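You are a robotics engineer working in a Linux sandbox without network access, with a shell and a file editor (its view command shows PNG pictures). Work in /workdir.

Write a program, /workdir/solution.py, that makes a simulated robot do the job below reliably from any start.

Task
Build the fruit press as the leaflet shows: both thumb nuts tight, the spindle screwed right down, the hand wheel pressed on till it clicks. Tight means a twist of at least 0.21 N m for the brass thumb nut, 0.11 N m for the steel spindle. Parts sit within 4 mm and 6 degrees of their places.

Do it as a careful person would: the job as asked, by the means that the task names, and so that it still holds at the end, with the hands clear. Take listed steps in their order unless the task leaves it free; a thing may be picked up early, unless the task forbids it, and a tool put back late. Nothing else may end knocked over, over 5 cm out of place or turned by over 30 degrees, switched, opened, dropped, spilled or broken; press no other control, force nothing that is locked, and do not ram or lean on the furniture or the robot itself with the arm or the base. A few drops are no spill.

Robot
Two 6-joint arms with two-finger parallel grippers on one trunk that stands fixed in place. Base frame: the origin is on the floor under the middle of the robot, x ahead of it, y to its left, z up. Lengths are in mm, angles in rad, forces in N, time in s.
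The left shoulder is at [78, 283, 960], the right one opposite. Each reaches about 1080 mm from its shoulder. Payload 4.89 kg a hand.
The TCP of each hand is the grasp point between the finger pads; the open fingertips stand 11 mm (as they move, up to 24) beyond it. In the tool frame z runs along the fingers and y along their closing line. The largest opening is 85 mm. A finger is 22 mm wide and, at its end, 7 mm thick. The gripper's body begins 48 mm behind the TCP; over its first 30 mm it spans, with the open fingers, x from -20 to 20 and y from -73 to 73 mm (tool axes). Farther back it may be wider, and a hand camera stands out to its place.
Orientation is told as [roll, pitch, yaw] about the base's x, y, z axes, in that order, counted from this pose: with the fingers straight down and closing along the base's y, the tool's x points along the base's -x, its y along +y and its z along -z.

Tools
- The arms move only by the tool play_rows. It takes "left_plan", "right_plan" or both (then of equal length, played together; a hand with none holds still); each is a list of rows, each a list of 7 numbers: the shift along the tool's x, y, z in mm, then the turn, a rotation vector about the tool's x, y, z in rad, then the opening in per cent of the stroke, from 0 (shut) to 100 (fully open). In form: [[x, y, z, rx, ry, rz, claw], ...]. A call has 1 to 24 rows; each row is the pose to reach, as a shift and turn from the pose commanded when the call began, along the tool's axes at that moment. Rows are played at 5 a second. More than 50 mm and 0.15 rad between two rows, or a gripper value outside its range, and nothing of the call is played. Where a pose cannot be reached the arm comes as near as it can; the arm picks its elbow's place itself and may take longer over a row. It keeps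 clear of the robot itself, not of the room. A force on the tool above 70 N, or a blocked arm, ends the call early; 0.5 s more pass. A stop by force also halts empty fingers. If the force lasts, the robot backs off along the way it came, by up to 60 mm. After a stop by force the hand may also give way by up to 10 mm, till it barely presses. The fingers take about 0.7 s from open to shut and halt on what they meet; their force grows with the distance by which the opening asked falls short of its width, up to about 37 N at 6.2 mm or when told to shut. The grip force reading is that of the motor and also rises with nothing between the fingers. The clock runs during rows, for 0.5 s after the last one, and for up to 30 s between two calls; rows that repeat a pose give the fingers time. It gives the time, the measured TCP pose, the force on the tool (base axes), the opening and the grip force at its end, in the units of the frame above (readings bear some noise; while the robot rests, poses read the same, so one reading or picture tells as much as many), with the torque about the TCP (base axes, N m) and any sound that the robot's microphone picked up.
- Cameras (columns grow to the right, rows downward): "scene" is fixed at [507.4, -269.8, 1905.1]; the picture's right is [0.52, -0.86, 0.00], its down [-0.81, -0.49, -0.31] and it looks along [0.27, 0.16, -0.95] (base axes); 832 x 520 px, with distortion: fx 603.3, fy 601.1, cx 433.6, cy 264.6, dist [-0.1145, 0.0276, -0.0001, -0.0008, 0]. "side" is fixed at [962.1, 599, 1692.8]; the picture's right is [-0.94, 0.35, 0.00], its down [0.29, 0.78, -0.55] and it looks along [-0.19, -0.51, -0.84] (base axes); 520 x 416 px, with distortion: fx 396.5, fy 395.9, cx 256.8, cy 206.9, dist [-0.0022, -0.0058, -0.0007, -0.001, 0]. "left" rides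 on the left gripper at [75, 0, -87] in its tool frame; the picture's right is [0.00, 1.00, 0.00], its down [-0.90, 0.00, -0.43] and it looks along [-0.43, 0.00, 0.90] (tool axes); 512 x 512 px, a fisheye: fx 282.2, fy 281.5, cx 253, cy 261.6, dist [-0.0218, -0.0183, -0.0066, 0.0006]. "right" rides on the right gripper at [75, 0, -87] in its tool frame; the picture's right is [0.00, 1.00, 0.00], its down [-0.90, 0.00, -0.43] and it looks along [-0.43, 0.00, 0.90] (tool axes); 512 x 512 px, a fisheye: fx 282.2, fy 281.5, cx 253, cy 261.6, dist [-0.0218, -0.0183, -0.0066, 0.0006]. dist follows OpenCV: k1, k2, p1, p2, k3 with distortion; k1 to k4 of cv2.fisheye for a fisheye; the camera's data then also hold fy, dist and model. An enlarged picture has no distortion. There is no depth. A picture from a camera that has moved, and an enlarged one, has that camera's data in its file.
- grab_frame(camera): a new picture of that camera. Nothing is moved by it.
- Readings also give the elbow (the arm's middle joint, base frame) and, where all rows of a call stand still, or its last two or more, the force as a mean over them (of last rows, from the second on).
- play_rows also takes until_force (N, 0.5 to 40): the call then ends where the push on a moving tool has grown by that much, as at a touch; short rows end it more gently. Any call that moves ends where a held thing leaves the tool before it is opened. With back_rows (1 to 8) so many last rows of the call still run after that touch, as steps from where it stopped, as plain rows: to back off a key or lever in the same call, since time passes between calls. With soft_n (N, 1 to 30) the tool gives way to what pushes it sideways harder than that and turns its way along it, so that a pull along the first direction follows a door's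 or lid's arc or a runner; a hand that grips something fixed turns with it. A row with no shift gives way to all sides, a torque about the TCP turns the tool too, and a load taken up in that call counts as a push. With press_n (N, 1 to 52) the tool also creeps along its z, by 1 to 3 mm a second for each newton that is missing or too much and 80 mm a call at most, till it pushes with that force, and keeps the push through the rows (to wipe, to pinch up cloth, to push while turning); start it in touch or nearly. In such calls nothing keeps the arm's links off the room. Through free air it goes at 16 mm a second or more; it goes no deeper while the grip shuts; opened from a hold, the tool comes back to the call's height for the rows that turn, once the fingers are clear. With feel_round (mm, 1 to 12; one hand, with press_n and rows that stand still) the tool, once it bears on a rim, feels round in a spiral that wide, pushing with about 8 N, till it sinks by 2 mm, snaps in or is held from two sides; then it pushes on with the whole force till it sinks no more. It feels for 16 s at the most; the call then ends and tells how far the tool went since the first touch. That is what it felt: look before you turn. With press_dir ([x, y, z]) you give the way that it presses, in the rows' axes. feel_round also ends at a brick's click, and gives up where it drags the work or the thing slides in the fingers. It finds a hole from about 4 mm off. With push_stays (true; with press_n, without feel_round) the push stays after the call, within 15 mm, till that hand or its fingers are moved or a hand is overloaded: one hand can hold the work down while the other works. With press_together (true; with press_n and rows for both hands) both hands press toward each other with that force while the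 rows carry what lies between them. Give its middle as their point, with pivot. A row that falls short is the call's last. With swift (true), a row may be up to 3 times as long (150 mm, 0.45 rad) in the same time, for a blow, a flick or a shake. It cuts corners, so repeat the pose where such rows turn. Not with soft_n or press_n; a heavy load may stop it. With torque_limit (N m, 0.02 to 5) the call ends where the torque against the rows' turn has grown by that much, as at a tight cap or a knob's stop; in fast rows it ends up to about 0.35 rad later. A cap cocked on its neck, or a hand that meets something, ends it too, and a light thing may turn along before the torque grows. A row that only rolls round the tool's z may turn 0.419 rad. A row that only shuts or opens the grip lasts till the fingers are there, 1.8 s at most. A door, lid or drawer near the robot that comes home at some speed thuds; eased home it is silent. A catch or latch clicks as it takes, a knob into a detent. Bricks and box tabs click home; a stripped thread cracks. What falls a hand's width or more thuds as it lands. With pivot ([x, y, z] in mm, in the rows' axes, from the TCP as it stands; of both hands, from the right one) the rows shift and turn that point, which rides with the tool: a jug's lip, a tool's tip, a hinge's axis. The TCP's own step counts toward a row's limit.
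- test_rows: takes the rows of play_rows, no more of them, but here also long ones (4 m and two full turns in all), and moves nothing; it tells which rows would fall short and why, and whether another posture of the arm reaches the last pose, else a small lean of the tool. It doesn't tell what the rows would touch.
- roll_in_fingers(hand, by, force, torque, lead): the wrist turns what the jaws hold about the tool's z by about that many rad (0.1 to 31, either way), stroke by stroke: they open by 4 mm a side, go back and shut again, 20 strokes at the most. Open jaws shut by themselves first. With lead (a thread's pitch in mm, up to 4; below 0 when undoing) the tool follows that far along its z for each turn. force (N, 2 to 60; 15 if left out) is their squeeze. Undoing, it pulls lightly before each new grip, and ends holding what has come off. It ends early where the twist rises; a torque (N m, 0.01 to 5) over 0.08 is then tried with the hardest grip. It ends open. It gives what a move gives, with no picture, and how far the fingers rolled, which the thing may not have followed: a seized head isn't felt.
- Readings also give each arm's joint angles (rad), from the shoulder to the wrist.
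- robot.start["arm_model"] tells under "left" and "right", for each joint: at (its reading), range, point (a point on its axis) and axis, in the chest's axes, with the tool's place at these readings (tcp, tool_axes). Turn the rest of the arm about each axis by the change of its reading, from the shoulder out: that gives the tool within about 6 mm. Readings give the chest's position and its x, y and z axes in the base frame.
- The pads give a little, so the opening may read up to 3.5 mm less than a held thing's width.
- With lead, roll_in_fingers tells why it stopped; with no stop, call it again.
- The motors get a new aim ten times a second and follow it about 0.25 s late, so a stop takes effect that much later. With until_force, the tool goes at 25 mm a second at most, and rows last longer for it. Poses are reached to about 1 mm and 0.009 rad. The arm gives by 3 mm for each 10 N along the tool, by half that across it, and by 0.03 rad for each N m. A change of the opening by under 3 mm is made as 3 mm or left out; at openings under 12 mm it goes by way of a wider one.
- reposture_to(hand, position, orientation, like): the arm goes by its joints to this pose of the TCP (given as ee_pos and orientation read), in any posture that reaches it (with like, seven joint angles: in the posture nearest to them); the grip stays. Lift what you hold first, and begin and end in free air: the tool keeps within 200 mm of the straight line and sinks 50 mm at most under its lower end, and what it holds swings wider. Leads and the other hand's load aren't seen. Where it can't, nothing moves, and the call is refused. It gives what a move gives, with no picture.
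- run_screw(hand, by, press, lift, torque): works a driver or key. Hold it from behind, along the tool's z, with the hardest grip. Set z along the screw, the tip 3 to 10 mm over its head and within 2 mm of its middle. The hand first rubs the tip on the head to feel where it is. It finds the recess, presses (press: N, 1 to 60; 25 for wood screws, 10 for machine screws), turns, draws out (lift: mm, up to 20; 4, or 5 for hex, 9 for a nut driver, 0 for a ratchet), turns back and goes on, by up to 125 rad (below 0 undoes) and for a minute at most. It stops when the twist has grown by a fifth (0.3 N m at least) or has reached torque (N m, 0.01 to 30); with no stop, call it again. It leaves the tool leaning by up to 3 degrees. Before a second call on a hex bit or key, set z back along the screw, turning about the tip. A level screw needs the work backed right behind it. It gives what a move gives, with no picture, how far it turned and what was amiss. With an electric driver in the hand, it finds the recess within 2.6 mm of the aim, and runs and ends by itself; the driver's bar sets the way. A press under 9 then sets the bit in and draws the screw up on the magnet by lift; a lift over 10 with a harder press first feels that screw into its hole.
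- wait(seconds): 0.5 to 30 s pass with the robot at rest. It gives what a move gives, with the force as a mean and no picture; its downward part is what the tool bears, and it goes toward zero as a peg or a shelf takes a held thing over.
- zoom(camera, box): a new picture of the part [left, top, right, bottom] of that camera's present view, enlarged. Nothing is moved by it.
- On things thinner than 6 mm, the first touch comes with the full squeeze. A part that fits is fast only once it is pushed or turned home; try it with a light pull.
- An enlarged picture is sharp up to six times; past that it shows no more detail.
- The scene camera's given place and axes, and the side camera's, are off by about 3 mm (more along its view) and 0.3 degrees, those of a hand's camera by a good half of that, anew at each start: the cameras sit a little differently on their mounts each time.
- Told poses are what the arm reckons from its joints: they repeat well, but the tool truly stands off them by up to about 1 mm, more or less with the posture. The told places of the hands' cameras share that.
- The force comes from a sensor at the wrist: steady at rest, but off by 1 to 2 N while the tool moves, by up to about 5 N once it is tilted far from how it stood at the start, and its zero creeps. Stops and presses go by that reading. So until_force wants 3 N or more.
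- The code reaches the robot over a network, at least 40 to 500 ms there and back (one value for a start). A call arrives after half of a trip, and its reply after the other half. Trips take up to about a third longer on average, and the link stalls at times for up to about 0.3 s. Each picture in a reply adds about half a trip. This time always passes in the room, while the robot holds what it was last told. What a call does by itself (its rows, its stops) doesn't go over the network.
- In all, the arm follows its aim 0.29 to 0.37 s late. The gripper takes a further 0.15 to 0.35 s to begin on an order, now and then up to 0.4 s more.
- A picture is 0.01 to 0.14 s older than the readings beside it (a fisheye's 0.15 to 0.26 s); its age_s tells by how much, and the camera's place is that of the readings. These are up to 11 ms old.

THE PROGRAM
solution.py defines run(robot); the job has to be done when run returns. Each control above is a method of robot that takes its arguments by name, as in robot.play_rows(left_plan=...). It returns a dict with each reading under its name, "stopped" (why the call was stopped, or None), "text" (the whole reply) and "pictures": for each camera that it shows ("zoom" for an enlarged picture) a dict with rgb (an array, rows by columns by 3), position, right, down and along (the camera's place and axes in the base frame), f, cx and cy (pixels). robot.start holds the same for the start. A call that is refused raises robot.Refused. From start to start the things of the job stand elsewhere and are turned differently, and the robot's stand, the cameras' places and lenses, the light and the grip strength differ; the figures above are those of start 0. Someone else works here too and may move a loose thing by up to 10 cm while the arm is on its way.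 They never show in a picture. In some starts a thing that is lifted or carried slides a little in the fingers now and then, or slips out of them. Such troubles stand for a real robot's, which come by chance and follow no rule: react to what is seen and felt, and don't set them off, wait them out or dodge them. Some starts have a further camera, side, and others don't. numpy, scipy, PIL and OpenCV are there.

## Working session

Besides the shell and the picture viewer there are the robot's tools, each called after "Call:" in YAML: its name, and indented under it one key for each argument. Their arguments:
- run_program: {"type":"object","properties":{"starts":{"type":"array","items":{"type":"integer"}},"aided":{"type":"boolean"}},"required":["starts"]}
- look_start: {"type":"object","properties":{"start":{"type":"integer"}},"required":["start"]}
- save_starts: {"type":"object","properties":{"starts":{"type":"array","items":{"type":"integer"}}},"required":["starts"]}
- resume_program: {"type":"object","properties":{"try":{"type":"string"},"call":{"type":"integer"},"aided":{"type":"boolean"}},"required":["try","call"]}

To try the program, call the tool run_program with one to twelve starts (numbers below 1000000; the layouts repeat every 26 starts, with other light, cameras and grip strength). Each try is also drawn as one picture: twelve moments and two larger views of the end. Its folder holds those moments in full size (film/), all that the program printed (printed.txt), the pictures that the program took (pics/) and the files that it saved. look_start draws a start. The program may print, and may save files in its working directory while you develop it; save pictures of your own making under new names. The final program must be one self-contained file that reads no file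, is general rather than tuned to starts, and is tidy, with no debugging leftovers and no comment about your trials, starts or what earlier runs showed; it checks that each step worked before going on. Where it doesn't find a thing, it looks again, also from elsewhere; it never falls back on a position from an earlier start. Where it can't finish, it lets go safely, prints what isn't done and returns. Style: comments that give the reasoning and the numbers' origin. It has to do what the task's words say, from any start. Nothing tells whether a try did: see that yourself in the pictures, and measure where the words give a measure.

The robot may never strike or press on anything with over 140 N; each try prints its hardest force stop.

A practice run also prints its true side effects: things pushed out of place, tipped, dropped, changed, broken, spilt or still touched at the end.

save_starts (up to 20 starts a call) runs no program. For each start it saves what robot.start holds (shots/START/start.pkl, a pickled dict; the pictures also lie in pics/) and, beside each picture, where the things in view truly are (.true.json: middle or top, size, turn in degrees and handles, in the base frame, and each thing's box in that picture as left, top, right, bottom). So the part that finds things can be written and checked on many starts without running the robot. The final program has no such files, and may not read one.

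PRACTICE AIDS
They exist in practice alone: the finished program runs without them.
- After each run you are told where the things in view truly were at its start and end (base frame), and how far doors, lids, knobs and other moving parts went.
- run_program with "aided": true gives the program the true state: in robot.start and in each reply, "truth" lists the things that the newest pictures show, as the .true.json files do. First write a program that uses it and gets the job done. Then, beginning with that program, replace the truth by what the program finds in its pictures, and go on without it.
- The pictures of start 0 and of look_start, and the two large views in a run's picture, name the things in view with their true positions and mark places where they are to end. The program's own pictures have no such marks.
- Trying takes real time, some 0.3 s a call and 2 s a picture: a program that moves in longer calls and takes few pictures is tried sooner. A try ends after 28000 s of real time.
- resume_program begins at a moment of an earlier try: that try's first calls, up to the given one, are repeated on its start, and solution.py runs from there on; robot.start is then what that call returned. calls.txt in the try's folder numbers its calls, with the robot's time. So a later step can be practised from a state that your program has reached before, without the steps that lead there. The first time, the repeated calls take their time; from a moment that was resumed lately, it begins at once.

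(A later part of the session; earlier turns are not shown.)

```bash
cd /workdir; cat src/10_base.py src/20_shapes.py
```

```text
"""Builds the fruit press of the leaflet with two arms.

The scene camera gives a plan of the table. Every grasp and every joint is then
measured from close by with the hand's own camera, by fitting the part's edges, and
is checked afterwards by touch and by another picture. Lengths are in mm, angles in
rad, forces in N. A pose is a 4 x 4 matrix; a part's frame has its origin under its
middle and z up. The parts' sizes were measured in the hand cameras' pictures.
"""
import copy
import itertools

import cv2
import numpy as np
from scipy.spatial.transform import Rotation

TABLE_Z = 740.0
X, Y, Z = np.eye(3)


class Trouble(Exception):
    """A step did not work; the message says what was seen or felt."""


# ---------------------------------------------------------------- poses

def pose(place=(0, 0, 0), turn=(0, 0, 0)):
    """The pose at a place, turned by a rotation vector."""
    T = np.eye(4)
    T[:3, :3] = cv2.Rodrigues(np.array(turn, float))[0]
    T[:3, 3] = place
    return T


def upright(x, y, z, yaw=0.0):
    return pose((x, y, z), yaw * Z)


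def inverse(T):
    return np.linalg.inv(T)


def carry(T, points):
    return np.asarray(points, float) @ T[:3, :3].T + T[:3, 3]


def shifted(T, by):
    """T moved along the base's axes."""
    return pose(by) @ T


def turn_of(T):
    return Rotation.from_matrix(T[:3, :3]).as_rotvec()


def yaw_of(T):
    return np.arctan2(T[1, 0] - T[0, 1], T[0, 0] + T[1, 1])


def tilt_of(T):
    return np.arccos(np.clip(T[2, 2], -1, 1))


def wrap(angle, period=2 * np.pi):
    return (angle + period / 2) % period - period / 2


def length(v):
    return np.linalg.norm(v, axis=-1)


def unit(v):
    return v / np.maximum(length(v), 1e-9)[..., None]


def apart(A, B):
    """The level distance between two poses."""
    return length(A[:2, 3] - B[:2, 3])


def heading(angle):
    return np.array([np.cos(angle), np.sin(angle), 0.0])


# ---------------------------------------------------------------- shapes

def rectangle(half_x, half_y):
    return np.array([[half_x, -half_y], [half_x, half_y], [-half_x, half_y], [-half_x, -half_y]])


def polygon(radius, sides):
    """A regular polygon with its corners on that radius and a side facing +x."""
    angles = (np.arange(sides) - 0.5) * 2 * np.pi / sides
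    return radius * np.c_[np.cos(angles), np.sin(angles)]


def octagon(to_flat):
    return polygon(to_flat / np.cos(np.pi / 8), 8)


class Shape:
    """A thing's edges, to find it in pictures, and its convex solids, to keep clear of it.

    An edge sample holds a point, its tangent, the normals of the two faces that meet
    there, and whether it shows as a crease when both faces are in view. Otherwise it
    counts only where it is the outline.
    """

    def __init__(self, period=0.0):
        self.period = period            # it looks the same after this turn; 0: it is round
        self.edges = np.zeros((0, 13))
        self.rods = []                  # cylinders: their outline depends on the viewpoint
        self.planes = np.zeros((0, 4))
        self.starts = []                # each solid's first plane
        self.corners = []               # each solid's corners
        self.skin = np.zeros((0, 3))    # points all over the solids

    def sweep(self, outline, profile, at=np.eye(4), creases=(), step=4.0):
        """Edges of a profile of (outward, z) swept round a polygon, or round the z axis.

        The profile runs anticlockwise round the material; creases are its indices.
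        """
        profile = np.array(profile, float)
        along = unit(np.diff(profile, axis=0))
        faces = np.c_[along[:, 1], -along[:, 0]]
        for i, (out, z) in enumerate(profile[1:-1], 1):
            if outline is None:
                angles = np.linspace(0, 2 * np.pi, max(14, int(2 * np.pi * out / step)), endpoint=False)
                normal = np.array([heading(a) for a in angles])
                points = normal * out + z * Z
                if abs(along[i, 0]) < 1e-6 and profile[i + 1, 1] - z > 6:
                    self.rods.append((carry(at, [z * Z, profile[i + 1, 1] * Z]), out))
            else:
                corners = np.c_[outline, np.zeros(len(outline))]
                sides = np.cross(unit(np.roll(corners, -1, 0) - corners), Z)
                before = np.roll(sides, 1, 0)
                corners = corners + out * (sides + before) / (1 + (sides * before).sum(1))[:, None] + z * Z
                runs = [self._run(a, b, step) for a, b in zip(corners, np.roll(corners, -1, 0))]
                points = np.vstack(runs)
                normal = np.repeat(sides, [len(run) for run in runs], 0)
                rise = profile[i + 1, 1] - z
                if abs(along[i, 0]) < 1e-6 and rise > 10:
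                    for corner, a, b in zip(corners, sides, before):
                        self._add(at, self._run(corner, corner + rise * Z, step), Z, a, b, False)
            a, b = (normal * face[0] + Z * face[1] for face in faces[i - 1:i + 1])
            self._add(at, points, np.cross(Z, normal), a, b, i in creases)
        return self

    def line(self, start, end, step=4.0):
        """An edge that shows from anywhere above."""
        start, end = np.array(start, float), np.array(end, float)
        self._add(np.eye(4), self._run(start, end, step), unit(end - start), Z, Z, True)
        return self

    @staticmethod
    def _run(a, b, step):
        count = max(4, int(length(b - a) / step))
        return a + (b - a) * ((np.arange(count) + 1) / (count + 1))[:, None]

    def _add(self, at, points, tangent, a, b, crease):
        ways = [np.broadcast_to(v, points.shape) @ at[:3, :3].T for v in (tangent, a, b)]
        self.edges = np.vstack([self.edges, np.c_[(carry(at, points), *ways, np.full(len(points), crease))]])

    def solid(self, outline, low, high, at=np.eye(4), step=5.0):
        """An upright prism on a convex polygon."""
        corners = np.c_[outline, np.zeros(len(outline))]
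        ahead = np.roll(corners, -1, 0)
        normals = np.vstack([np.cross(unit(ahead - corners), Z), Z, -Z]) @ at[:3, :3].T
        anchors = carry(at, np.vstack([corners, high * Z, low * Z]))
        self.starts.append(len(self.planes))
        self.corners.append(carry(at, np.vstack([corners + low * Z, corners + high * Z])))
        self.planes = np.vstack([self.planes, np.c_[normals, -(normals * anchors).sum(1)]])
        rim = np.vstack([np.linspace(a, b, int(length(b - a) / step) + 1, endpoint=False)
                         for a, b in zip(corners, ahead)])
        middle = corners.mean(0)
        depth = int(length(rim - middle).min() / step) + 1
        skin = [rim + z * Z for z in np.linspace(low, high, int((high - low) / step) + 2)]
        skin += [(middle + (rim - middle) * k / depth + z * Z)[::max(1, depth // max(k, 1))]
                 for k in range(depth) for z in (low, high)]
        self.skin = np.vstack([self.skin, carry(at, np.vstack(skin))])
        self.bounds = self.skin.min(0), self.skin.max(0)
        return self

    def box(self, xs, ys, zs, step=5.0):
        outline = rectangle(abs(xs[1] - xs[0]) / 2, abs(ys[1] - ys[0]) / 2) + [np.mean(xs), np.mean(ys)]
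        return self.solid(outline, min(zs), max(zs), step=step)

    def wall(self, inner, outer, low, high, sides):
        """A ring of prisms, with these distances from the axis to its flats."""
        half = np.tan(np.pi / sides)
        piece = np.array([[inner, -inner * half], [outer, -outer * half], [outer, outer * half], [inner, inner * half]])
        for k in range(sides):
            self.solid(piece, low, high, upright(0, 0, 0, 2 * np.pi * k / sides), step=8.0)
        return self

    def distance(self, points, limit):
        """How near the points (in the shape's frame) come to the solids, up to limit."""
        points = points[((points > self.bounds[0] - limit) & (points < self.bounds[1] + limit)).all(1)]
        if not len(points):
            return limit
        heights = self.planes[:, :3] @ points.T + self.planes[:, 3:]
        return min(limit, np.maximum.reduceat(heights, self.starts).min())

    def hides(self, points, eye, skin):
        """Which points the solids, grown by skin, hide from the eye (all in the shape's frame)."""
        if not self.starts:
            return np.zeros(len(points), bool)
        height = self.planes[:, :3] @ points.T + self.planes[:, 3:] - skin
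        slope = self.planes[:, :3] @ (eye - points).T
        crossing = -height / np.where(np.abs(slope) < 1e-9, 1e-9, slope)
        enters = np.maximum.reduceat(np.where(slope <= -1e-9, crossing, 0), self.starts)
        leaves = np.minimum.reduceat(np.where(slope > -1e-9, crossing, 1), self.starts)
        return (np.maximum(enters, 0) < np.minimum(leaves, 0.9)).any(0)     # short of the camera's own housing

    def outline(self, eye):
        """Points and tangents of the edges that face the eye (in the shape's frame)."""
        points, tangents, a, b = (self.edges[:, k:k + 3] for k in (0, 3, 6, 9))
        sight = unit(eye - points)
        front_a, front_b = (a * sight).sum(1) > 0, (b * sight).sum(1) > 0
        shown = (front_a != front_b) | (front_a & front_b & (self.edges[:, 12] > 0))
        points, tangents = [points[shown]], [tangents[shown]]
        for ends, radius in self.rods:
            axis = unit(ends[1] - ends[0])
            across = np.cross(axis, eye - ends[0])
            if length(across) > 2.5 * radius:
                near = radius / length(across)
                for side in (1, -1):
                    out = side * np.sqrt(1 - near ** 2) * unit(across) + near * np.cross(unit(across), axis)
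                    points.append(self._run(*ends, 1.2 + length(ends[1] - ends[0]) / 60) + radius * out)
                    tangents.append(np.tile(axis, (len(points[-1]), 1)))
        return np.vstack(points), np.vstack(tangents)


def slab(height, bevel=0.4, low=0.0, out=0.0):
    """The profile of a flat part with a bevelled top edge; its top's edge is index 3."""
    return [(out - 1, low), (out, low), (out, height - bevel), (out - bevel, height), (out - bevel - 1, height)]


def hole(radius, top):
    """The profile of a hole's mouth; its edge is index 1."""
    return [(radius + 1, top), (radius, top), (radius, top - 1)]


# Heights are counted from each part's own foot.
POST_X, SHOULDER, STUD_TOP = 85.0, 165.0, 199.0
FLOOR, BOSS = 36.0, 42.0                # the pan's floor and the octagon on it
RING_H, SLOT_R, SLOT_FLOOR = 16.0, 50.0, 4.0
STAVE_H, HOOP_H, HOOP_ROOF = 95.0, 14.0, 2.0
PLATE_H, BAR_H, BUSH_H, NUT_H = 104.0, 18.0, 21.0, 14.0
COLLAR_LOW, COLLAR_TOP, SPINDLE_H, COLLAR_R = 36.0, 54.0, 66.0, 12.9
WHEEL_H, BLOCK_H, BLOCK_HOLE = 22.0, 33.0, pose(6 * Z)
RACK_H, RACK_SLOTS = 20.0, [pose((0, y, 8)) for y in (-63, -21, 21, 63)]
TABLE_HALF = np.array([350.0, 600.0])


def pan_shape():
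    """The posts stand on the x axis and the spout points along -y."""
    pan = Shape(2 * np.pi)
    pan.sweep(None, [(100, 30), (102.3, 31), (104.1, 47.6), (103.2, 48.8), (101, 48.8)], step=6)
    pan.edges = pan.edges[(np.abs(pan.edges[:, 0]) > 20) | (pan.edges[:, 1] > 0)]
    pan.sweep(octagon(40), [(0, FLOOR), (0, BOSS), (-1, BOSS)], creases=[1])
    for side in (1, -1):
        at = pose(side * POST_X * X)
        pan.sweep(None, [(6, 90), (7.5, 90), (7.5, SHOULDER), (6, SHOULDER)], at, creases=[2])
        pan.sweep(None, [(3, SHOULDER), (3.8, SHOULDER), (3.8, 196.5), (3, STUD_TOP), (2, STUD_TOP)], at, creases=[3])
        pan.solid(polygon(7.5, 12), FLOOR, SHOULDER, at).solid(polygon(3.8, 8), SHOULDER, STUD_TOP - 0.5, at)
        pan.line((side * 14, -106, 47), (side * 14, -126, 47))
    pan.edges = pan.edges[np.abs(pan.edges[:, 2] - 90) > 0.1]
    pan.line((-11, -126, FLOOR), (11, -126, FLOOR))
    pan.solid(polygon(102, 24), 30, FLOOR, step=12).solid(octagon(40), FLOOR, BOSS, step=12)
    pan.solid(polygon(94, 16), 0, 30, step=12)      # round all the feet
    return pan.wall(100.3, 103, FLOOR, 48.5, 24).box((-14, 14), (-126, -102), (33, 47))


def ring_shape():
    ring = Shape(np.pi / 4)
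    ring.sweep(octagon(50), [(0, 0), (9, 0), (9, RING_H), (-9, RING_H), (-9, 0), (0, 0)], creases=[2, 3])
    for k in range(8):
        ring.sweep(rectangle(5.45, 16.5), hole(0, RING_H), upright(0, 0, 0, k * np.pi / 4) @ pose(SLOT_R * X),
                   creases=[1], step=7)
    return ring.wall(41, 59, 0, RING_H, 8)


def stave_shape():
    stave = Shape(np.pi)
    profile = [(-3, 0), (-1.5, 0), (0, 3), (0, STAVE_H - 3), (-1.5, STAVE_H), (-3, STAVE_H)]
    stave.sweep(rectangle(15, 4), profile, creases=[3], step=2.5)
    return stave.solid(rectangle(15, 4), 3, STAVE_H - 3).solid(rectangle(13.5, 2.5), 0, STAVE_H)


def hoop_shape():
    """Its outer wall mirrors the table and hardly shows, so it has no edges there."""
    hoop = Shape().sweep(None, [(59.1, 13), (59.1, HOOP_H), (43.4, HOOP_H), (43.4, 13)], creases=[1, 2])
    return hoop.sweep(None, [(42.3, 1), (42.3, 0), (44, 0)]).wall(42.6, 59.8, 0, HOOP_H - 0.5, 24)


def plate_shape():
    plate = Shape().sweep(None, [(39, 0), (39.9, 0), (39.9, 13), (39, 13)], creases=[2])
    plate.sweep(None, [(18, 16), (18, 16.8), (9, 20)], creases=[1])
    plate.sweep(None, [(10, 19), (9, 20), (9, PLATE_H - 1.5), (8, PLATE_H), (6, PLATE_H)], creases=[3])
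    return plate.solid(polygon(40, 20), 0, 13, step=8).solid(polygon(9, 12), 13, PLATE_H - 0.5)


def bar_shape():
    bar = Shape(np.pi).sweep(rectangle(100, 14), slab(BAR_H), creases=[3])
    for side in (1, -1):
        bar.sweep(None, hole(4.8, BAR_H), pose(side * POST_X * X), creases=[1])
    bar.sweep(None, [(12, BAR_H), (12, BUSH_H), (7.3, BUSH_H), (6.3, BUSH_H - 1)], creases=[1, 2], step=2.5)
    return bar.solid(rectangle(100, 14), 0, BAR_H).solid(polygon(12, 12), BAR_H, BUSH_H)


def nut_shape():
    profile = [(7, 0), (8, 0), (8, 4.5), (14, 4.5), (14.65, 5.2), (14.65, 13.3), (14.1, NUT_H), (4.3, NUT_H), (4.3, 13)]
    nut = Shape().sweep(None, profile, creases=[6, 7], step=2)
    return nut.solid(polygon(14.5, 16), 5, NUT_H - 0.3).solid(polygon(8, 12), 0, 5)


def spindle_shape():
    """Thread up to the collar, then the pin for the wheel."""
    spindle = Shape().sweep(None, [(3, 0), (4.2, 0), (4.2, 1)], step=3)
    profile = [(6, COLLAR_LOW), (COLLAR_R, COLLAR_LOW), (COLLAR_R, COLLAR_TOP), (6, COLLAR_TOP)]
    spindle.sweep(None, profile, creases=[2], step=3).sweep(None, [(5.5, 65), (5.5, SPINDLE_H), (4, SPINDLE_H)], creases=[1])
    for radius, low, high in ((4.5, 1, 8), (5.7, 8, COLLAR_LOW), (6, COLLAR_TOP, SPINDLE_H - 1)):
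        spindle.rods.append((np.array([low * Z, high * Z]), radius))
        spindle.solid(polygon(radius, 12), low, high)
    return spindle.solid(polygon(COLLAR_R, 16), COLLAR_LOW, COLLAR_TOP)


def wheel_shape():
    tube = [(37.2 + 4.7 * np.cos(a), 4.5 + 4.6 * np.sin(a)) for a in np.arange(-5, 14) * np.pi / 8]
    wheel = Shape().sweep(None, tube)
    wheel.sweep(None, [(13, 9), (12.6, 10), (12.6, 20.2), (11.6, 21.8), (8, WHEEL_H + 0.5), (0, 23)], step=2.5)
    return wheel.wall(34.5, 39.8, 1.2, 7.8, 16).solid(polygon(12.4, 12), 0, 21).solid(polygon(34, 12), 4, 4.5, step=10)


def block_shape():
    block = Shape(np.pi / 2).sweep(rectangle(25, 25), slab(BLOCK_H), creases=[3])
    block.sweep(rectangle(7, 7), hole(0, BLOCK_H), creases=[1])
    return block.wall(7, 25, 0, BLOCK_H, 4)


def rack_shape(slots=()):
    rack = Shape(np.pi).sweep(rectangle(28.3, 85.6), slab(RACK_H), creases=[3])
    for slot in slots:
        rack.sweep(rectangle(15, 4), slab(STAVE_H, 1.5), slot, creases=[3]).solid(rectangle(15, 4), 0, STAVE_H - 1, slot)
    return rack.solid(rectangle(28.3, 85.6), 0, RACK_H, step=8)


def leaflet_shape():
    """The room taken by the leaflet's stand, with 12 mm to spare; the origin is its lower edge's middle."""
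    return Shape().solid(np.array([[-14, 0], [220, 0], [138, 280]]), -222, 222, pose(turn=X * np.pi / 2), step=40)


def print_shape():
    """The leaflet's edges and the lines between its 4 x 3 panels. It faces -x and leans back by 28 degrees."""
    sheet, up = Shape(2 * np.pi), unit(np.array([142.0, 0, 264]))
    for height in (0, 88, 177, 266, 300):
        sheet.line(height * up - 205 * Y, height * up + 205 * Y, step=10)
    for y in (-209, -101, 0, 101, 209):
        sheet.line(y * Y, y * Y + 266 * up, step=8)
    return sheet


def table_shape():
    """Only its four edges."""
    table = Shape(np.pi)
    corners = np.c_[rectangle(*TABLE_HALF), np.zeros(4)]
    for k, (start, end) in enumerate(zip(corners, np.roll(corners, -1, 0))):
        table.corners.append(np.array([start, end, start * 1.02 - 30 * Z, end * 1.02 - 30 * Z]))
        if k:                           # the far edge meets the wall and hardly shows
            table.line(start, end, step=10)
    return table


SHAPES = {"pan": pan_shape(), "ring": ring_shape(), "stave": stave_shape(), "hoop": hoop_shape(),
          "plate": plate_shape(), "bar": bar_shape(), "nut": nut_shape(), "spindle": spindle_shape(),
          "wheel": wheel_shape(), "block": block_shape(), "rack": rack_shape(), "leaflet": leaflet_shape(),
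          "full rack": rack_shape(RACK_SLOTS), "print": print_shape(), "table": table_shape()}


# ---------------------------------------------------------------- the gripper, in tool axes

FULL_GAP = 85.3
CAMERA = pose((75, 0, -87))
CAMERA[:3, :3] = np.array([[0, 1, 0], [-0.9026, 0, -0.4305], [-0.4305, 0, 0.9026]]).T


def fingertip(gap):
    """How far the tips stand beyond the TCP: they swing on 57.5 mm links, from 11 mm when open."""
    return np.sqrt(57.5 ** 2 - (gap / 2 - 5.5) ** 2) - 32.9


GRIPPERS = {}


def gripper_shape(gap):
    """The hand with its camera at this opening; its edges are those of the pads."""
    gap = min(round(gap), FULL_GAP) if gap < FULL_GAP - 0.5 else FULL_GAP
    if gap not in GRIPPERS:
        g, t = gap / 2, fingertip(gap)
        hand = Shape()
        for s in (1, -1):
            hand.box((-11, 11), (s * g, s * (g + 7)), (t - 37.5, t), step=4)
            hand.box((-7.5, 7.5), (s * (g + 7), s * (g + 13.5)), (t - 40, t - 6))
            hand.box((-16, 16), (s * (g + 1), s * (g + 14)), (t - 56, t - 39), step=6)
            elbow = np.array([s * (57 + 0.22 * g), -65 - 0.45 * g])
            links = ((s * (g + 14), t - 46), (s * (g + 27), t - 50), 13.5), \
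                    ((s * (g + 27), t - 50), elbow, 13.5), ((s * (g + 7), t - 52), (s * 13, -80), 19.5)
            for start, end, half in links:
                start, end = np.array(start), np.array(end)
                way = unit(end - start)
                axes = np.array([way, [-way[1], way[0]]])
                outline = rectangle(length(end - start) / 2 + 3, 7) @ axes + (start + end) / 2
                hand.solid(outline, -half, half, pose(turn=np.ones(3) * 2 * np.pi / 27 ** 0.5), step=6)
        hand.box((-15, 15), (-24, 24), (-80, -48), step=7).box((-20, 20), (-44, 44), (-95, -62), step=7)
        hand.solid(polygon(39, 16), -200, -95, step=9).box((-56, -31), (-18, 18), (-120, -80), step=7)
        hand.solid(rectangle(16, 15), -27, -1, CAMERA, step=7).box((35, 70), (-8, 8), (-124, -100), step=8)
        GRIPPERS[gap] = hand
    return GRIPPERS[gap]


def pads_shape():
    """The open pads' edges that the hand's camera sees: a gauge for how it sits on its mount."""
    pads, g, t = Shape(), FULL_GAP / 2, fingertip(FULL_GAP)
    for s in (1, -1):
        for start, end in (((-11, g, t - 36), (-11, g, t - 5)), ((-6, g, t), (6, g, t)),
                           ((11, g + 1.25, t - 37), (11, g + 1.25, t - 5)),
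                           ((11, g + 6.6, t - 37), (11, g + 6.6, t - 5)),
                           ((11, g + 1.3, t - 37.2), (11, g + 6.6, t - 37.2)),
                           ((9.8, g, t - 1.2), (9.8, g + 6.6, t - 1.2))):
            pads.line(np.array(start) * [1, s, 1], np.array(end) * [1, s, 1], step=1.2)
    pads.edges[:, 6:12] = np.tile(-Z, 2)
    return pads
```

```bash
cd /workdir; cat src/30_vision.py src/40_arm.py
```

```text
# ---------------------------------------------------------------- pictures

def sample(image, pixels):
    """Bilinear values at pixels (... x 2); zero outside the image."""
    flat = np.clip(pixels, -1e4, 1e4).reshape(-1, 2).astype(np.float32)
    padded = np.resize(flat, (-(-len(flat) // 512), 512, 2))
    values = cv2.remap(image, padded, None, cv2.INTER_LINEAR)
    return values.reshape(-1, *image.shape[2:])[:len(flat)].reshape(*pixels.shape[:-1], *image.shape[2:])


def edge_field(image, blur, faint=1.2):
    """Per pixel (cos, sin) of twice the edge's direction, fading out under a slope of faint.

    All clear edges count alike, so that neither the light nor the colours matter.
    """
    dx, dy = (cv2.Sobel(image, cv2.CV_32F, k, 1 - k, scale=1 / 8) for k in (1, 0))
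    xx, yy, xy = ((a * b).mean(2) for a, b in ((dx, dx), (dy, dy), (dx, dy)))
    power = xx + yy
    local = cv2.GaussianBlur(power, (0, 0), 2.5)    # dividing by it thins wide, soft edges
    field = np.dstack([xx - yy, 2 * xy]) / (0.6 * power + 0.4 * local + faint ** 2)[..., None]
    return cv2.GaussianBlur(field, (0, 0), blur)


def doubled(tangents):
    """What edge_field gives on edges that run along these 2-D tangents."""
    t = unit(tangents)
    return np.stack([t[..., 1] ** 2 - t[..., 0] ** 2, -2 * t[..., 0] * t[..., 1]], -1)


def camera_pose(picture):
    T = pose(picture["position"])
    T[:3, :3] = Rotation.from_matrix(np.array([picture[k] for k in ("right", "down", "along")]).T).as_matrix()
    return T


class View:
    """An undistorted picture with its camera; a hand's view also knows the tool's pose."""

    def __init__(self, rgb, camera, f, centre, known=None):
        self.rgb, self.f, self.centre = rgb, f, np.array(centre, float)
        self.camera, self.tool, self.blockers = camera, None, []
        self.known = np.ones(rgb.shape[:2], np.float32) if known is None else known
        # The root evens out the grain and the contrast between dark and bright places.
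        self.image = cv2.GaussianBlur(16 * np.sqrt(rgb.astype(np.float32)), (0, 0), 0.8)
        self.fields = {}

    @property
    def eye(self):
        return self.camera[:3, 3]

    def project(self, points):
        local = (points - self.eye) @ self.camera[:3, :3]
        return local[..., :2] / np.maximum(local[..., 2:], 1e-3) * self.f + self.centre

    def inside(self, pixels):
        return sample(self.known, pixels) > 0.99

    def pixel_size(self, point):
        return (point - self.eye) @ self.camera[:3, 2] / self.f

    def field(self, shrink):
        if shrink not in self.fields:
            small = cv2.resize(self.image, None, fx=1 / shrink, fy=1 / shrink, interpolation=cv2.INTER_AREA)
            self.fields[shrink] = edge_field(small, 0.8)
        return self.fields[shrink]

    def visible(self, shape, T, others=()):
        """The edge points and tangents of a shape at T that neither it nor the others hide."""
        eye = carry(inverse(T), self.eye)
        points, tangents = shape.outline(eye)
        keep = ~shape.hides(points, eye, -0.45)
        points, tangents = carry(T, points[keep]), tangents[keep] @ T[:3, :3].T
        keep = self.inside(self.project(points))
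        for other, at, skin in [(*other, 0.8) for other in others] + self.blockers:
            into = inverse(at)
            keep[keep] = ~other.hides(carry(into, points[keep]), carry(into, self.eye), skin)
        return points[keep], tangents[keep]

    def without(self, others):
        """The same view with these shapes blanked out, so that they are not taken for something else."""
        view = copy.copy(self)
        view.known = self.known.copy()
        for shape, T in others:
            for corners in shape.corners:
                points = carry(T, corners)
                if ((points - self.eye) @ self.camera[:3, 2]).min() > 20:
                    hull = cv2.convexHull(np.int32(self.project(points)))
                    cv2.fillConvexPoly(view.known, hull, 0)
                    cv2.polylines(view.known, [hull], True, 0, int(4 / self.pixel_size(points[0])) + 1)
        return view

    def plan(self, low, size, cell, z):
        """The picture laid flat on the plane at height z, with where it is known; rows run along y."""
        xs, ys = (low[k] + cell * np.arange(size[k]) for k in (0, 1))
        points = np.stack([*np.meshgrid(xs, ys), np.full(size[::-1], z)], -1)
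        coarse = cell / self.pixel_size(points[size[1] // 2, size[0] // 2])
        image = cv2.GaussianBlur(self.image, (0, 0), coarse / 2.5) if coarse > 2 else self.image
        pixels = self.project(points)
        return sample(image, pixels), cv2.erode(np.uint8(self.inside(pixels)), np.ones((5, 5)))


def stitch(pictures):
    """One view from enlarged pictures of one camera; they share its axes, but not their exposure."""
    f = np.median([p["f"] for p in pictures])
    boxes = np.array([(np.array([[0, 0], p["rgb"].shape[1::-1]]) - [p["cx"], p["cy"]]) * f / p["f"] for p in pictures])
    centre = -boxes[:, 0].min(0)
    size = tuple(int(n) for n in boxes[:, 1].max(0) + centre)
    total, weight = np.zeros((*size[::-1], 3), np.float32), np.zeros(size[::-1], np.float32)
    for p in pictures:
        scale = f / p["f"]
        warp = np.c_[scale * np.eye(2), centre - scale * np.array([p["cx"], p["cy"]])]
        ramps = [np.clip(np.minimum(np.arange(n), np.arange(n)[::-1]) - 2, 0, 40) for n in p["rgb"].shape[:2]]
        share = cv2.warpAffine(np.outer(*ramps).astype(np.float32), warp, size)
        tile = cv2.warpAffine(p["rgb"].astype(np.float32), warp, size)
        shared = (share > 0) & (weight > 0)
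        if shared.sum() > 500:
            tile *= np.median(total[shared] / weight[shared, None] / np.maximum(tile[shared], 1), 0)
        total += tile * share[..., None]
        weight += share
    known = cv2.erode(np.float32(weight > 0), np.ones((7, 7)))
    return View(total / np.maximum(weight, 1e-6)[..., None], camera_pose(pictures[0]), f, centre, known)


# ---------------------------------------------------------------- finding shapes in pictures

def spot(view, shape, rest, low, high, yaws=None, cell=2.0, count=6):
    """Likely poses, best first, of a shape that lies as in rest anywhere between low and high.

    Its edges are matched, height by height, with the picture laid flat at that height.
    """
    middle = np.r_[(np.array(low) + high) / 2, TABLE_Z]
    eye = carry(inverse(rest), Z * (view.eye[2] - TABLE_Z))
    points, tangents = shape.outline(eye)
    keep = ~shape.hides(points, eye, -0.45)
    points, tangents = carry(rest, points[keep]), tangents[keep] @ rest[:3, :3].T
    # Heights are lumped as far as the slant of the view allows: one cell of parallax.
    slant = (length(middle[:2] - view.eye[:2]) + length(np.subtract(high, low)) / 3) / (view.eye[2] - TABLE_Z)
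    layers = np.round(points[:, 2] * slant / (2 * cell))
    half = int(length(points[:, :2]).max() / cell) + 2
    origin = np.array(low) - half * cell
    size = [cv2.getOptimalDFTSize(int((high[k] - low[k]) / cell) + 2 * half + 1) for k in (0, 1)]
    spectra = {}
    for layer in np.unique(layers):
        flat, known = view.plan(origin, size, cell, TABLE_Z + points[layers == layer, 2].mean())
        spectra[layer] = cv2.dft(edge_field(flat, 0.7, 2.5) * known[..., None])
    if yaws is None:
        period = shape.period if rest[2, 2] > 0.9 else 2 * np.pi
        yaws = np.linspace(0, period, int(period * half / 2.5) + 1, endpoint=False)
    span = tuple(slice(half, half + int((high[k] - low[k]) / cell) + 1) for k in (1, 0))
    best = best_yaw = None
    for yaw in yaws:
        turn = upright(0, 0, 0, yaw)
        cells = np.round(carry(turn, points)[:, :2] / cell).astype(int)
        ways = doubled(carry(turn, tangents)[:, :2])
        total = 0
        for layer, spectrum in spectra.items():
            kernel, own = np.zeros_like(spectrum), layers == layer
            np.add.at(kernel, (cells[own, 1], cells[own, 0]), ways[own])
            total = total + cv2.mulSpectrums(spectrum, cv2.dft(kernel), 0, conjB=True)
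        score = cv2.idft(total, flags=cv2.DFT_SCALE)[span][..., 0] / len(points)
        if best is None:
            best, best_yaw = score.copy(), np.full(score.shape, yaw)
        best_yaw[score > best] = yaw
        best = np.maximum(best, score)
    rows, columns = np.nonzero(best >= cv2.dilate(best, np.ones((7, 7))))
    order = np.argsort(-best[rows, columns])[:count]
    return [upright(low[0] + cell * c, low[1] + cell * r, TABLE_Z, best_yaw[r, c]) @ rest
            for r, c in zip(rows[order], columns[order])]


def flows(view, points, frame):
    """Pixels that the points move per mm along, and per rad about, the frame's axes: n x 2 x 6."""
    axes, arms = frame[:3, :3].T, points - frame[:3, 3]
    moves = [np.broadcast_to(axis, points.shape) for axis in axes] + [np.cross(axis, arms) for axis in axes]
    pixels = view.project(points)
    return np.stack([(view.project(points + 1e-4 * move) - pixels) / 1e-4 for move in moves], -1)


def nudged(T, frame, change):
    return frame @ pose(change[:3], change[3:]) @ inverse(frame) @ T


def settle(view, shape, T, frame, spans, others):
    """The best match on a grid of shifts and turns of the frame, within spans."""
    points, tangents = view.visible(shape, T, others)
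    if len(points) < 12:
        return T
    thin = slice(None, None, len(points) // 250 + 1)
    points, tangents = points[thin], tangents[thin]
    ways = doubled(view.project(points + 0.1 * tangents) - view.project(points))
    reach = np.sqrt((flows(view, points, frame) ** 2).sum(1).mean(0)) * spans      # in pixels
    shrink = 1
    while np.prod(2 * np.floor(reach / (1.5 * shrink)) + 1) > 6000:
        shrink *= 2
    steps = np.floor(reach / (1.5 * shrink)).astype(int)
    grids = [np.arange(-n, n + 1) / max(n, 1) * span for n, span in zip(steps, spans)]
    shifts = np.array(list(itertools.product(*grids[:3]))) @ frame[:3, :3].T
    found = []
    for turn in itertools.product(*grids[3:]):
        turned = carry(nudged(np.eye(4), frame, np.r_[0, 0, 0, turn]), points)
        pixels = (view.project(turned + shifts[:, None]) + 0.5) / shrink - 0.5
        scores = (sample(view.field(shrink), pixels) * ways).sum(2).mean(1)
        found.append((scores.max(), np.r_[shifts[scores.argmax()] @ frame[:3, :3], turn]))
    T = nudged(T, frame, max(found, key=lambda pair: pair[0])[1])
    return settle(view, shape, T, frame, spans / np.maximum(steps, 1) * 1.5 * (steps > 0), others) if shrink > 1 else T


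def nearest_edges(view, points, tangents, reach):
    """Each point's normal in the picture, how far along it an edge lies, and how clear that is (0 to 1)."""
    pixels = view.project(points)
    along = unit(view.project(points + 0.1 * tangents) - pixels)
    normals = along[:, ::-1] * [1, -1]
    offsets = np.arange(-reach - 1, reach + 1.01, 0.5)
    line = sum(sample(view.image, (pixels + k * along)[:, None] + offsets[:, None] * normals[:, None])
               for k in (-2, 0, 2)) / 3
    slope, offsets = length(line[:, 2:] - line[:, :-2]), offsets[1:-1]
    peak = (slope[:, 1:-1] >= slope[:, 2:]) & (slope[:, 1:-1] >= slope[:, :-2])
    k = np.argmax(peak * slope[:, 1:-1] * np.exp(-0.5 * (offsets[1:-1] / reach) ** 2), 1)
    n = np.arange(len(k))
    a, b, c = slope[n, k], slope[n, k + 1], slope[n, k + 2]
    offset = offsets[k + 1] + 0.25 * np.clip((a - c) / np.minimum(a - 2 * b + c, -1e-6), -2, 2)
    return normals, offset, peak[n, k] * b ** 2 / (b ** 2 + 16)


def fit(view, shape, T, spans, frame=None, others=()):
    """The pose near T that fits the picture best, and the share of its edges that were found.

    spans are how far it may be off: three shifts and three turns of the frame (its own if none).
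    """
    spans = np.array(spans, float)
    frame = T if frame is None else frame
    start = T
    T = settle(view, shape, T, frame, spans, others)
    for reach in (5, 3, 2):
        points, tangents = view.visible(shape, T, others)
        if len(points) < 12:
            return start, 0.0
        normals, offset, clear = nearest_edges(view, points, tangents, reach)
        slopes = np.einsum("ni,nik->nk", normals, flows(view, points, frame)) * spans
        moved = inverse(frame) @ T @ inverse(start) @ frame
        so_far = np.r_[moved[:3, 3], turn_of(moved)] / np.maximum(spans, 1e-9) * (spans > 0)
        change = np.zeros(6)
        for _ in range(6):
            # Neighbouring samples err together, so all of them count as 40, good to a pixel each.
            weight = clear / (1 + ((offset - slopes @ change) / (0.35 * reach)) ** 2) * min(1, 40 / len(points))
            change = np.linalg.solve(slopes.T * weight @ slopes + 4 * np.eye(6), slopes.T * weight @ offset - 4 * so_far)
        T = nudged(T, frame, change * spans)
    points, tangents = view.visible(shape, T, others)
    if len(points) < 12:
        return start, 0.0
    _, offset, clear = nearest_edges(view, points, tangents, 5)
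    tolerance = max(1.2, 0.35 / view.pixel_size(T[:3, 3]))
    return T, float(np.mean(clear / (1 + (offset / tolerance) ** 4)))


# ---------------------------------------------------------------- the arms

# Link lengths, from the joints' axes in robot.start["arm_model"].
UPPER_ARM, FOREARM, WRIST_SIDE, WRIST_LINK, TOOL_LENGTH = 425.0, 392.0, 127.0, 100.0, 242.0
ROLL_LIMIT = 2.95       # the last joint ends at 3.05
ROW_MM, ROW_RAD, MAX_ROWS = 40.0, 0.13, 20      # under play_rows' limits, and under half a turn a call


def tool_axes(facing, lean=0.0):
    """The tool turned so that its camera looks toward facing, the fingers leaning that way by lean."""
    return pose(turn=facing * Z) @ pose(turn=-lean * Y) @ pose(turn=np.pi * Y)


class Arm:
    """One arm: what it reaches, how it moves, and its camera."""

    def __init__(self, robot, side):
        self.robot, self.side = robot, side
        self.sign = 1 if side == "left" else -1
        start = robot.start
        self.base = np.array(start["chest position"]) + start["arm_model"][side]["point"][0]
        self.lens = (start["pictures"].get(side) or robot.grab_frame(camera=side)["pictures"][side])
        self.mount = CAMERA
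        self.bias, self.biases = np.zeros(3), []    # from the pose readings to the camera's steadier ones
        self.reply = start
        self.aim = self.measured                    # the commanded pose, from which rows are counted
        self.opening = self.gap
        self.adrift = False                         # a stop or a press has left the aim uncertain
        self.held, self.hold = None, None           # the thing in the fingers and its pose in tool axes

    # -- readings

    @property
    def measured(self):
        T = pose(self.reply[self.side + "_ee_pos"] + self.bias)
        T[:3, :3] = Rotation.from_euler("xyz", self.reply[self.side + "_orientation"]).as_matrix() * [-1, 1, -1]
        return T

    @property
    def gap(self):
        return self.reply[self.side + "_finger_gap"]

    @property
    def force(self):
        return np.array(self.reply[self.side + "_wrist_force"])

    @property
    def torque(self):
        return np.array(self.reply[self.side + "_ft_torque"])

    # -- kinematics, in the posture the arms start in: elbow up, wrist ahead

    def _wrist(self, place, along):
        """The wrist's middle from the base, the normal of the arm's plane, and the last link's way."""
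        wrist = place - TOOL_LENGTH * along - self.base
        swing = np.arctan2(wrist[1], wrist[0]) + self.sign * np.arcsin(min(1, WRIST_SIDE / length(wrist[:2])))
        normal = heading(swing + np.pi / 2)
        return wrist, normal, unit(np.cross(along, normal))

    def roll(self, T):
        """The last joint's angle at this tool pose."""
        link = self._wrist(T[:3, 3], T[:3, 2])[2]
        return np.arctan2(T[:3, 1] @ link, -T[:3, 0] @ link)

    def spare(self, T):
        """By how many mm the arm is short of full stretch; below 0 where it cannot take the pose."""
        wrist, normal, link = self._wrist(T[:3, 3], T[:3, 2])
        stretch = length(wrist - WRIST_LINK * link + self.sign * WRIST_SIDE * normal)
        if abs(T[:3, 2] @ normal) > 0.92 or abs(self.roll(T)) > ROLL_LIMIT or stretch < 200:
            return -100.0
        return UPPER_ARM + FOREARM - stretch

    def joints(self, T):
        """Middles of the balls, 58 mm in radius, that cover the wrist and the end of the forearm."""
        wrist, normal, link = self._wrist(T[:3, 3], T[:3, 2])
        second = wrist - WRIST_LINK * link
        first = second + self.sign * WRIST_SIDE * normal
        stretch = min(length(first), UPPER_ARM + FOREARM - 1)
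        bend = np.arccos((UPPER_ARM ** 2 + stretch ** 2 - FOREARM ** 2) / (2 * UPPER_ARM * stretch))
        elbow = carry(pose(turn=-bend * normal), UPPER_ARM * unit(first))
        chain = [wrist, second, first, first + 0.6 * (elbow - first)]
        return self.base + np.vstack([np.linspace(a, b, 4) for a, b in zip(chain, chain[1:])])

    def between(self, A, B, mm=ROW_MM, rad=ROW_RAD):
        """Poses from A (left out) to B on a straight line, the last joint never passing its stop."""
        rolls = self.roll(A), self.roll(B)
        swing = np.arccos(np.clip(A[:3, 2] @ B[:3, 2], -1, 1))
        count = int(max(length(B[:3, 3] - A[:3, 3]) / mm, swing / rad, abs(rolls[1] - rolls[0]) / rad)) + 1
        while True:
            poses = [A]
            for s in np.arange(1, count) / count:
                T = pose(A[:3, 3] + s * (B[:3, 3] - A[:3, 3]))
                along = unit(A[:3, 2] + s * (B[:3, 2] - A[:3, 2]))
                link = self._wrist(T[:3, 3], along)[2]
                x = carry(pose(turn=(rolls[0] + s * (rolls[1] - rolls[0])) * along), -link)
                T[:3, :3] = np.c_[x, np.cross(along, x), along]
                poses.append(T)
            poses.append(B)
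            if count > 150 or all(length(turn_of(inverse(a) @ b)) < 1.1 * rad for a, b in zip(poses, poses[1:])):
                return poses[1:]
            count += 1 + count // 4

    def within_reach(self, T, spare=14.0):
        """T, drawn toward the arm's base as far as it has to be."""
        for _ in range(8):
            short = spare - self.spare(T)
            if short <= 0 or short > 100 + spare - 1e-6:
                break
            T = shifted(T, unit((self.base - T[:3, 3]) * [1, 1, 0]) * (short + 1))
        return T

    # -- moving

    def rows(self, poses):
        steps = [inverse(self.aim) @ T for T in poses]
        share = float(np.clip(100 * self.opening / 85, 0, 100))
        return [[*map(float, step[:3, 3]), *map(float, turn_of(step)), share] for step in steps]

    def heard(self, reply, aim=None):
        """Takes in a reply; aim is the commanded pose if the call ran through freely."""
        self.reply = reply
        if aim is None:
            self.aim, self.adrift = self.measured, True
        else:
            self.aim = aim

    def play(self, poses, **options):
        """Plays the poses as rows; gives why it stopped, or None."""
        for first in range(0, len(poses), MAX_ROWS):
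            part = poses[first:first + MAX_ROWS]
            reply = self.robot.play_rows(**{self.side + "_plan": self.rows(part)}, **options)
            yielding = "press_n" in options or "soft_n" in options
            self.heard(reply, None if reply["stopped"] or yielding else part[-1])
            if reply["stopped"]:
                return reply["stopped"]
        return None

    def move(self, *goals, mm=ROW_MM, rad=ROW_RAD, **options):
        """Goes through the goals and comes to rest, which takes two more rows."""
        poses = [self.aim]
        for goal in goals:
            poses += self.between(poses[-1], goal, mm, rad)
        return self.play(poses[1:] + [poses[-1]] * 2, **options)

    def free_move(self, *goals, **options):
        """A move through free air. The pose read at its end tells where the aim truly is."""
        stopped = self.move(*goals, **options)
        if stopped:
            raise Trouble(f"the {self.side} arm was stopped on its way: {stopped}")
        # A reading errs by 0.3 mm, so a sure aim takes over only a quarter of the difference.
        miss = inverse(self.aim) @ self.measured
        share = 1.0 if self.adrift or length(miss[:3, 3]) > 1.5 else 0.25
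        self.aim, self.adrift = self.aim @ pose(share * miss[:3, 3], share * turn_of(miss)), False

    def set_gap(self, opening, rows=4):
        self.opening = opening
        return self.play([self.aim] * rows)

    # -- its camera

    def look(self, points, margin=12.0):
        """An enlarged picture round these points."""
        local = carry(inverse(self.aim @ self.mount), np.array(points, float).reshape(-1, 3))
        pictures = [self._zoom(local, margin)]
        return self._view(pictures)

    def _zoom(self, local, margin):
        off_axis = np.minimum(np.arctan2(length(local[:, :2]), local[:, 2]), 0.85)
        pixels = self.lens["f"] * off_axis[:, None] * unit(local[:, :2]) + [self.lens["cx"], self.lens["cy"]]
        low, high = pixels.min(0), pixels.max(0)
        # Past six times a picture gains nothing: 43 is half of a sixth of its width.
        half = max(43, (high - low).max() / 2 + self.lens["f"] * margin / length(local).min())
        box = np.clip([(low + high) / 2 - half, (low + high) / 2 + half], 0, self.lens["rgb"].shape[1::-1])
        return self.robot.zoom(camera=self.side, box=[int(edge) for edge in box.ravel()])["pictures"]["zoom"]

    def _view(self, pictures):
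        first = pictures[0]
        view = stitch(pictures) if len(pictures) > 1 else \
            View(first["rgb"], camera_pose(first), first["f"], (first["cx"], first["cy"]))
        view.tool = view.camera @ inverse(CAMERA)
        view.camera = view.tool @ self.mount
        view.blockers = [(gripper_shape(self.gap), view.tool, 0.7)]
        miss = view.tool[:3, 3] - self.reply[self.side + "_ee_pos"]
        if length(miss) < 2.5:
            self.biases.append(miss)
            self.bias = np.median(self.biases, 0)
        return view

    def calibrate(self):
        """The camera sits some 2 mm off its told place; its picture of the open pads tells how."""
        pads = pads_shape()
        local = carry(inverse(CAMERA), pads.edges[:, :3])
        view = self._view([self._zoom(local[side * local[:, 0] > 0], 7.0) for side in (1, -1)])
        view.camera, view.blockers = CAMERA, []
        T, _ = fit(view, pads, np.eye(4), [6, 6, 6, 0, 0, 0])
        T, quality = fit(view, pads, T, [1.5, 1.5, 1.5, 0.004, 0.004, 0.004])
        if quality > 0.55:
            self.mount = inverse(T) @ CAMERA
        return quality > 0.55
```

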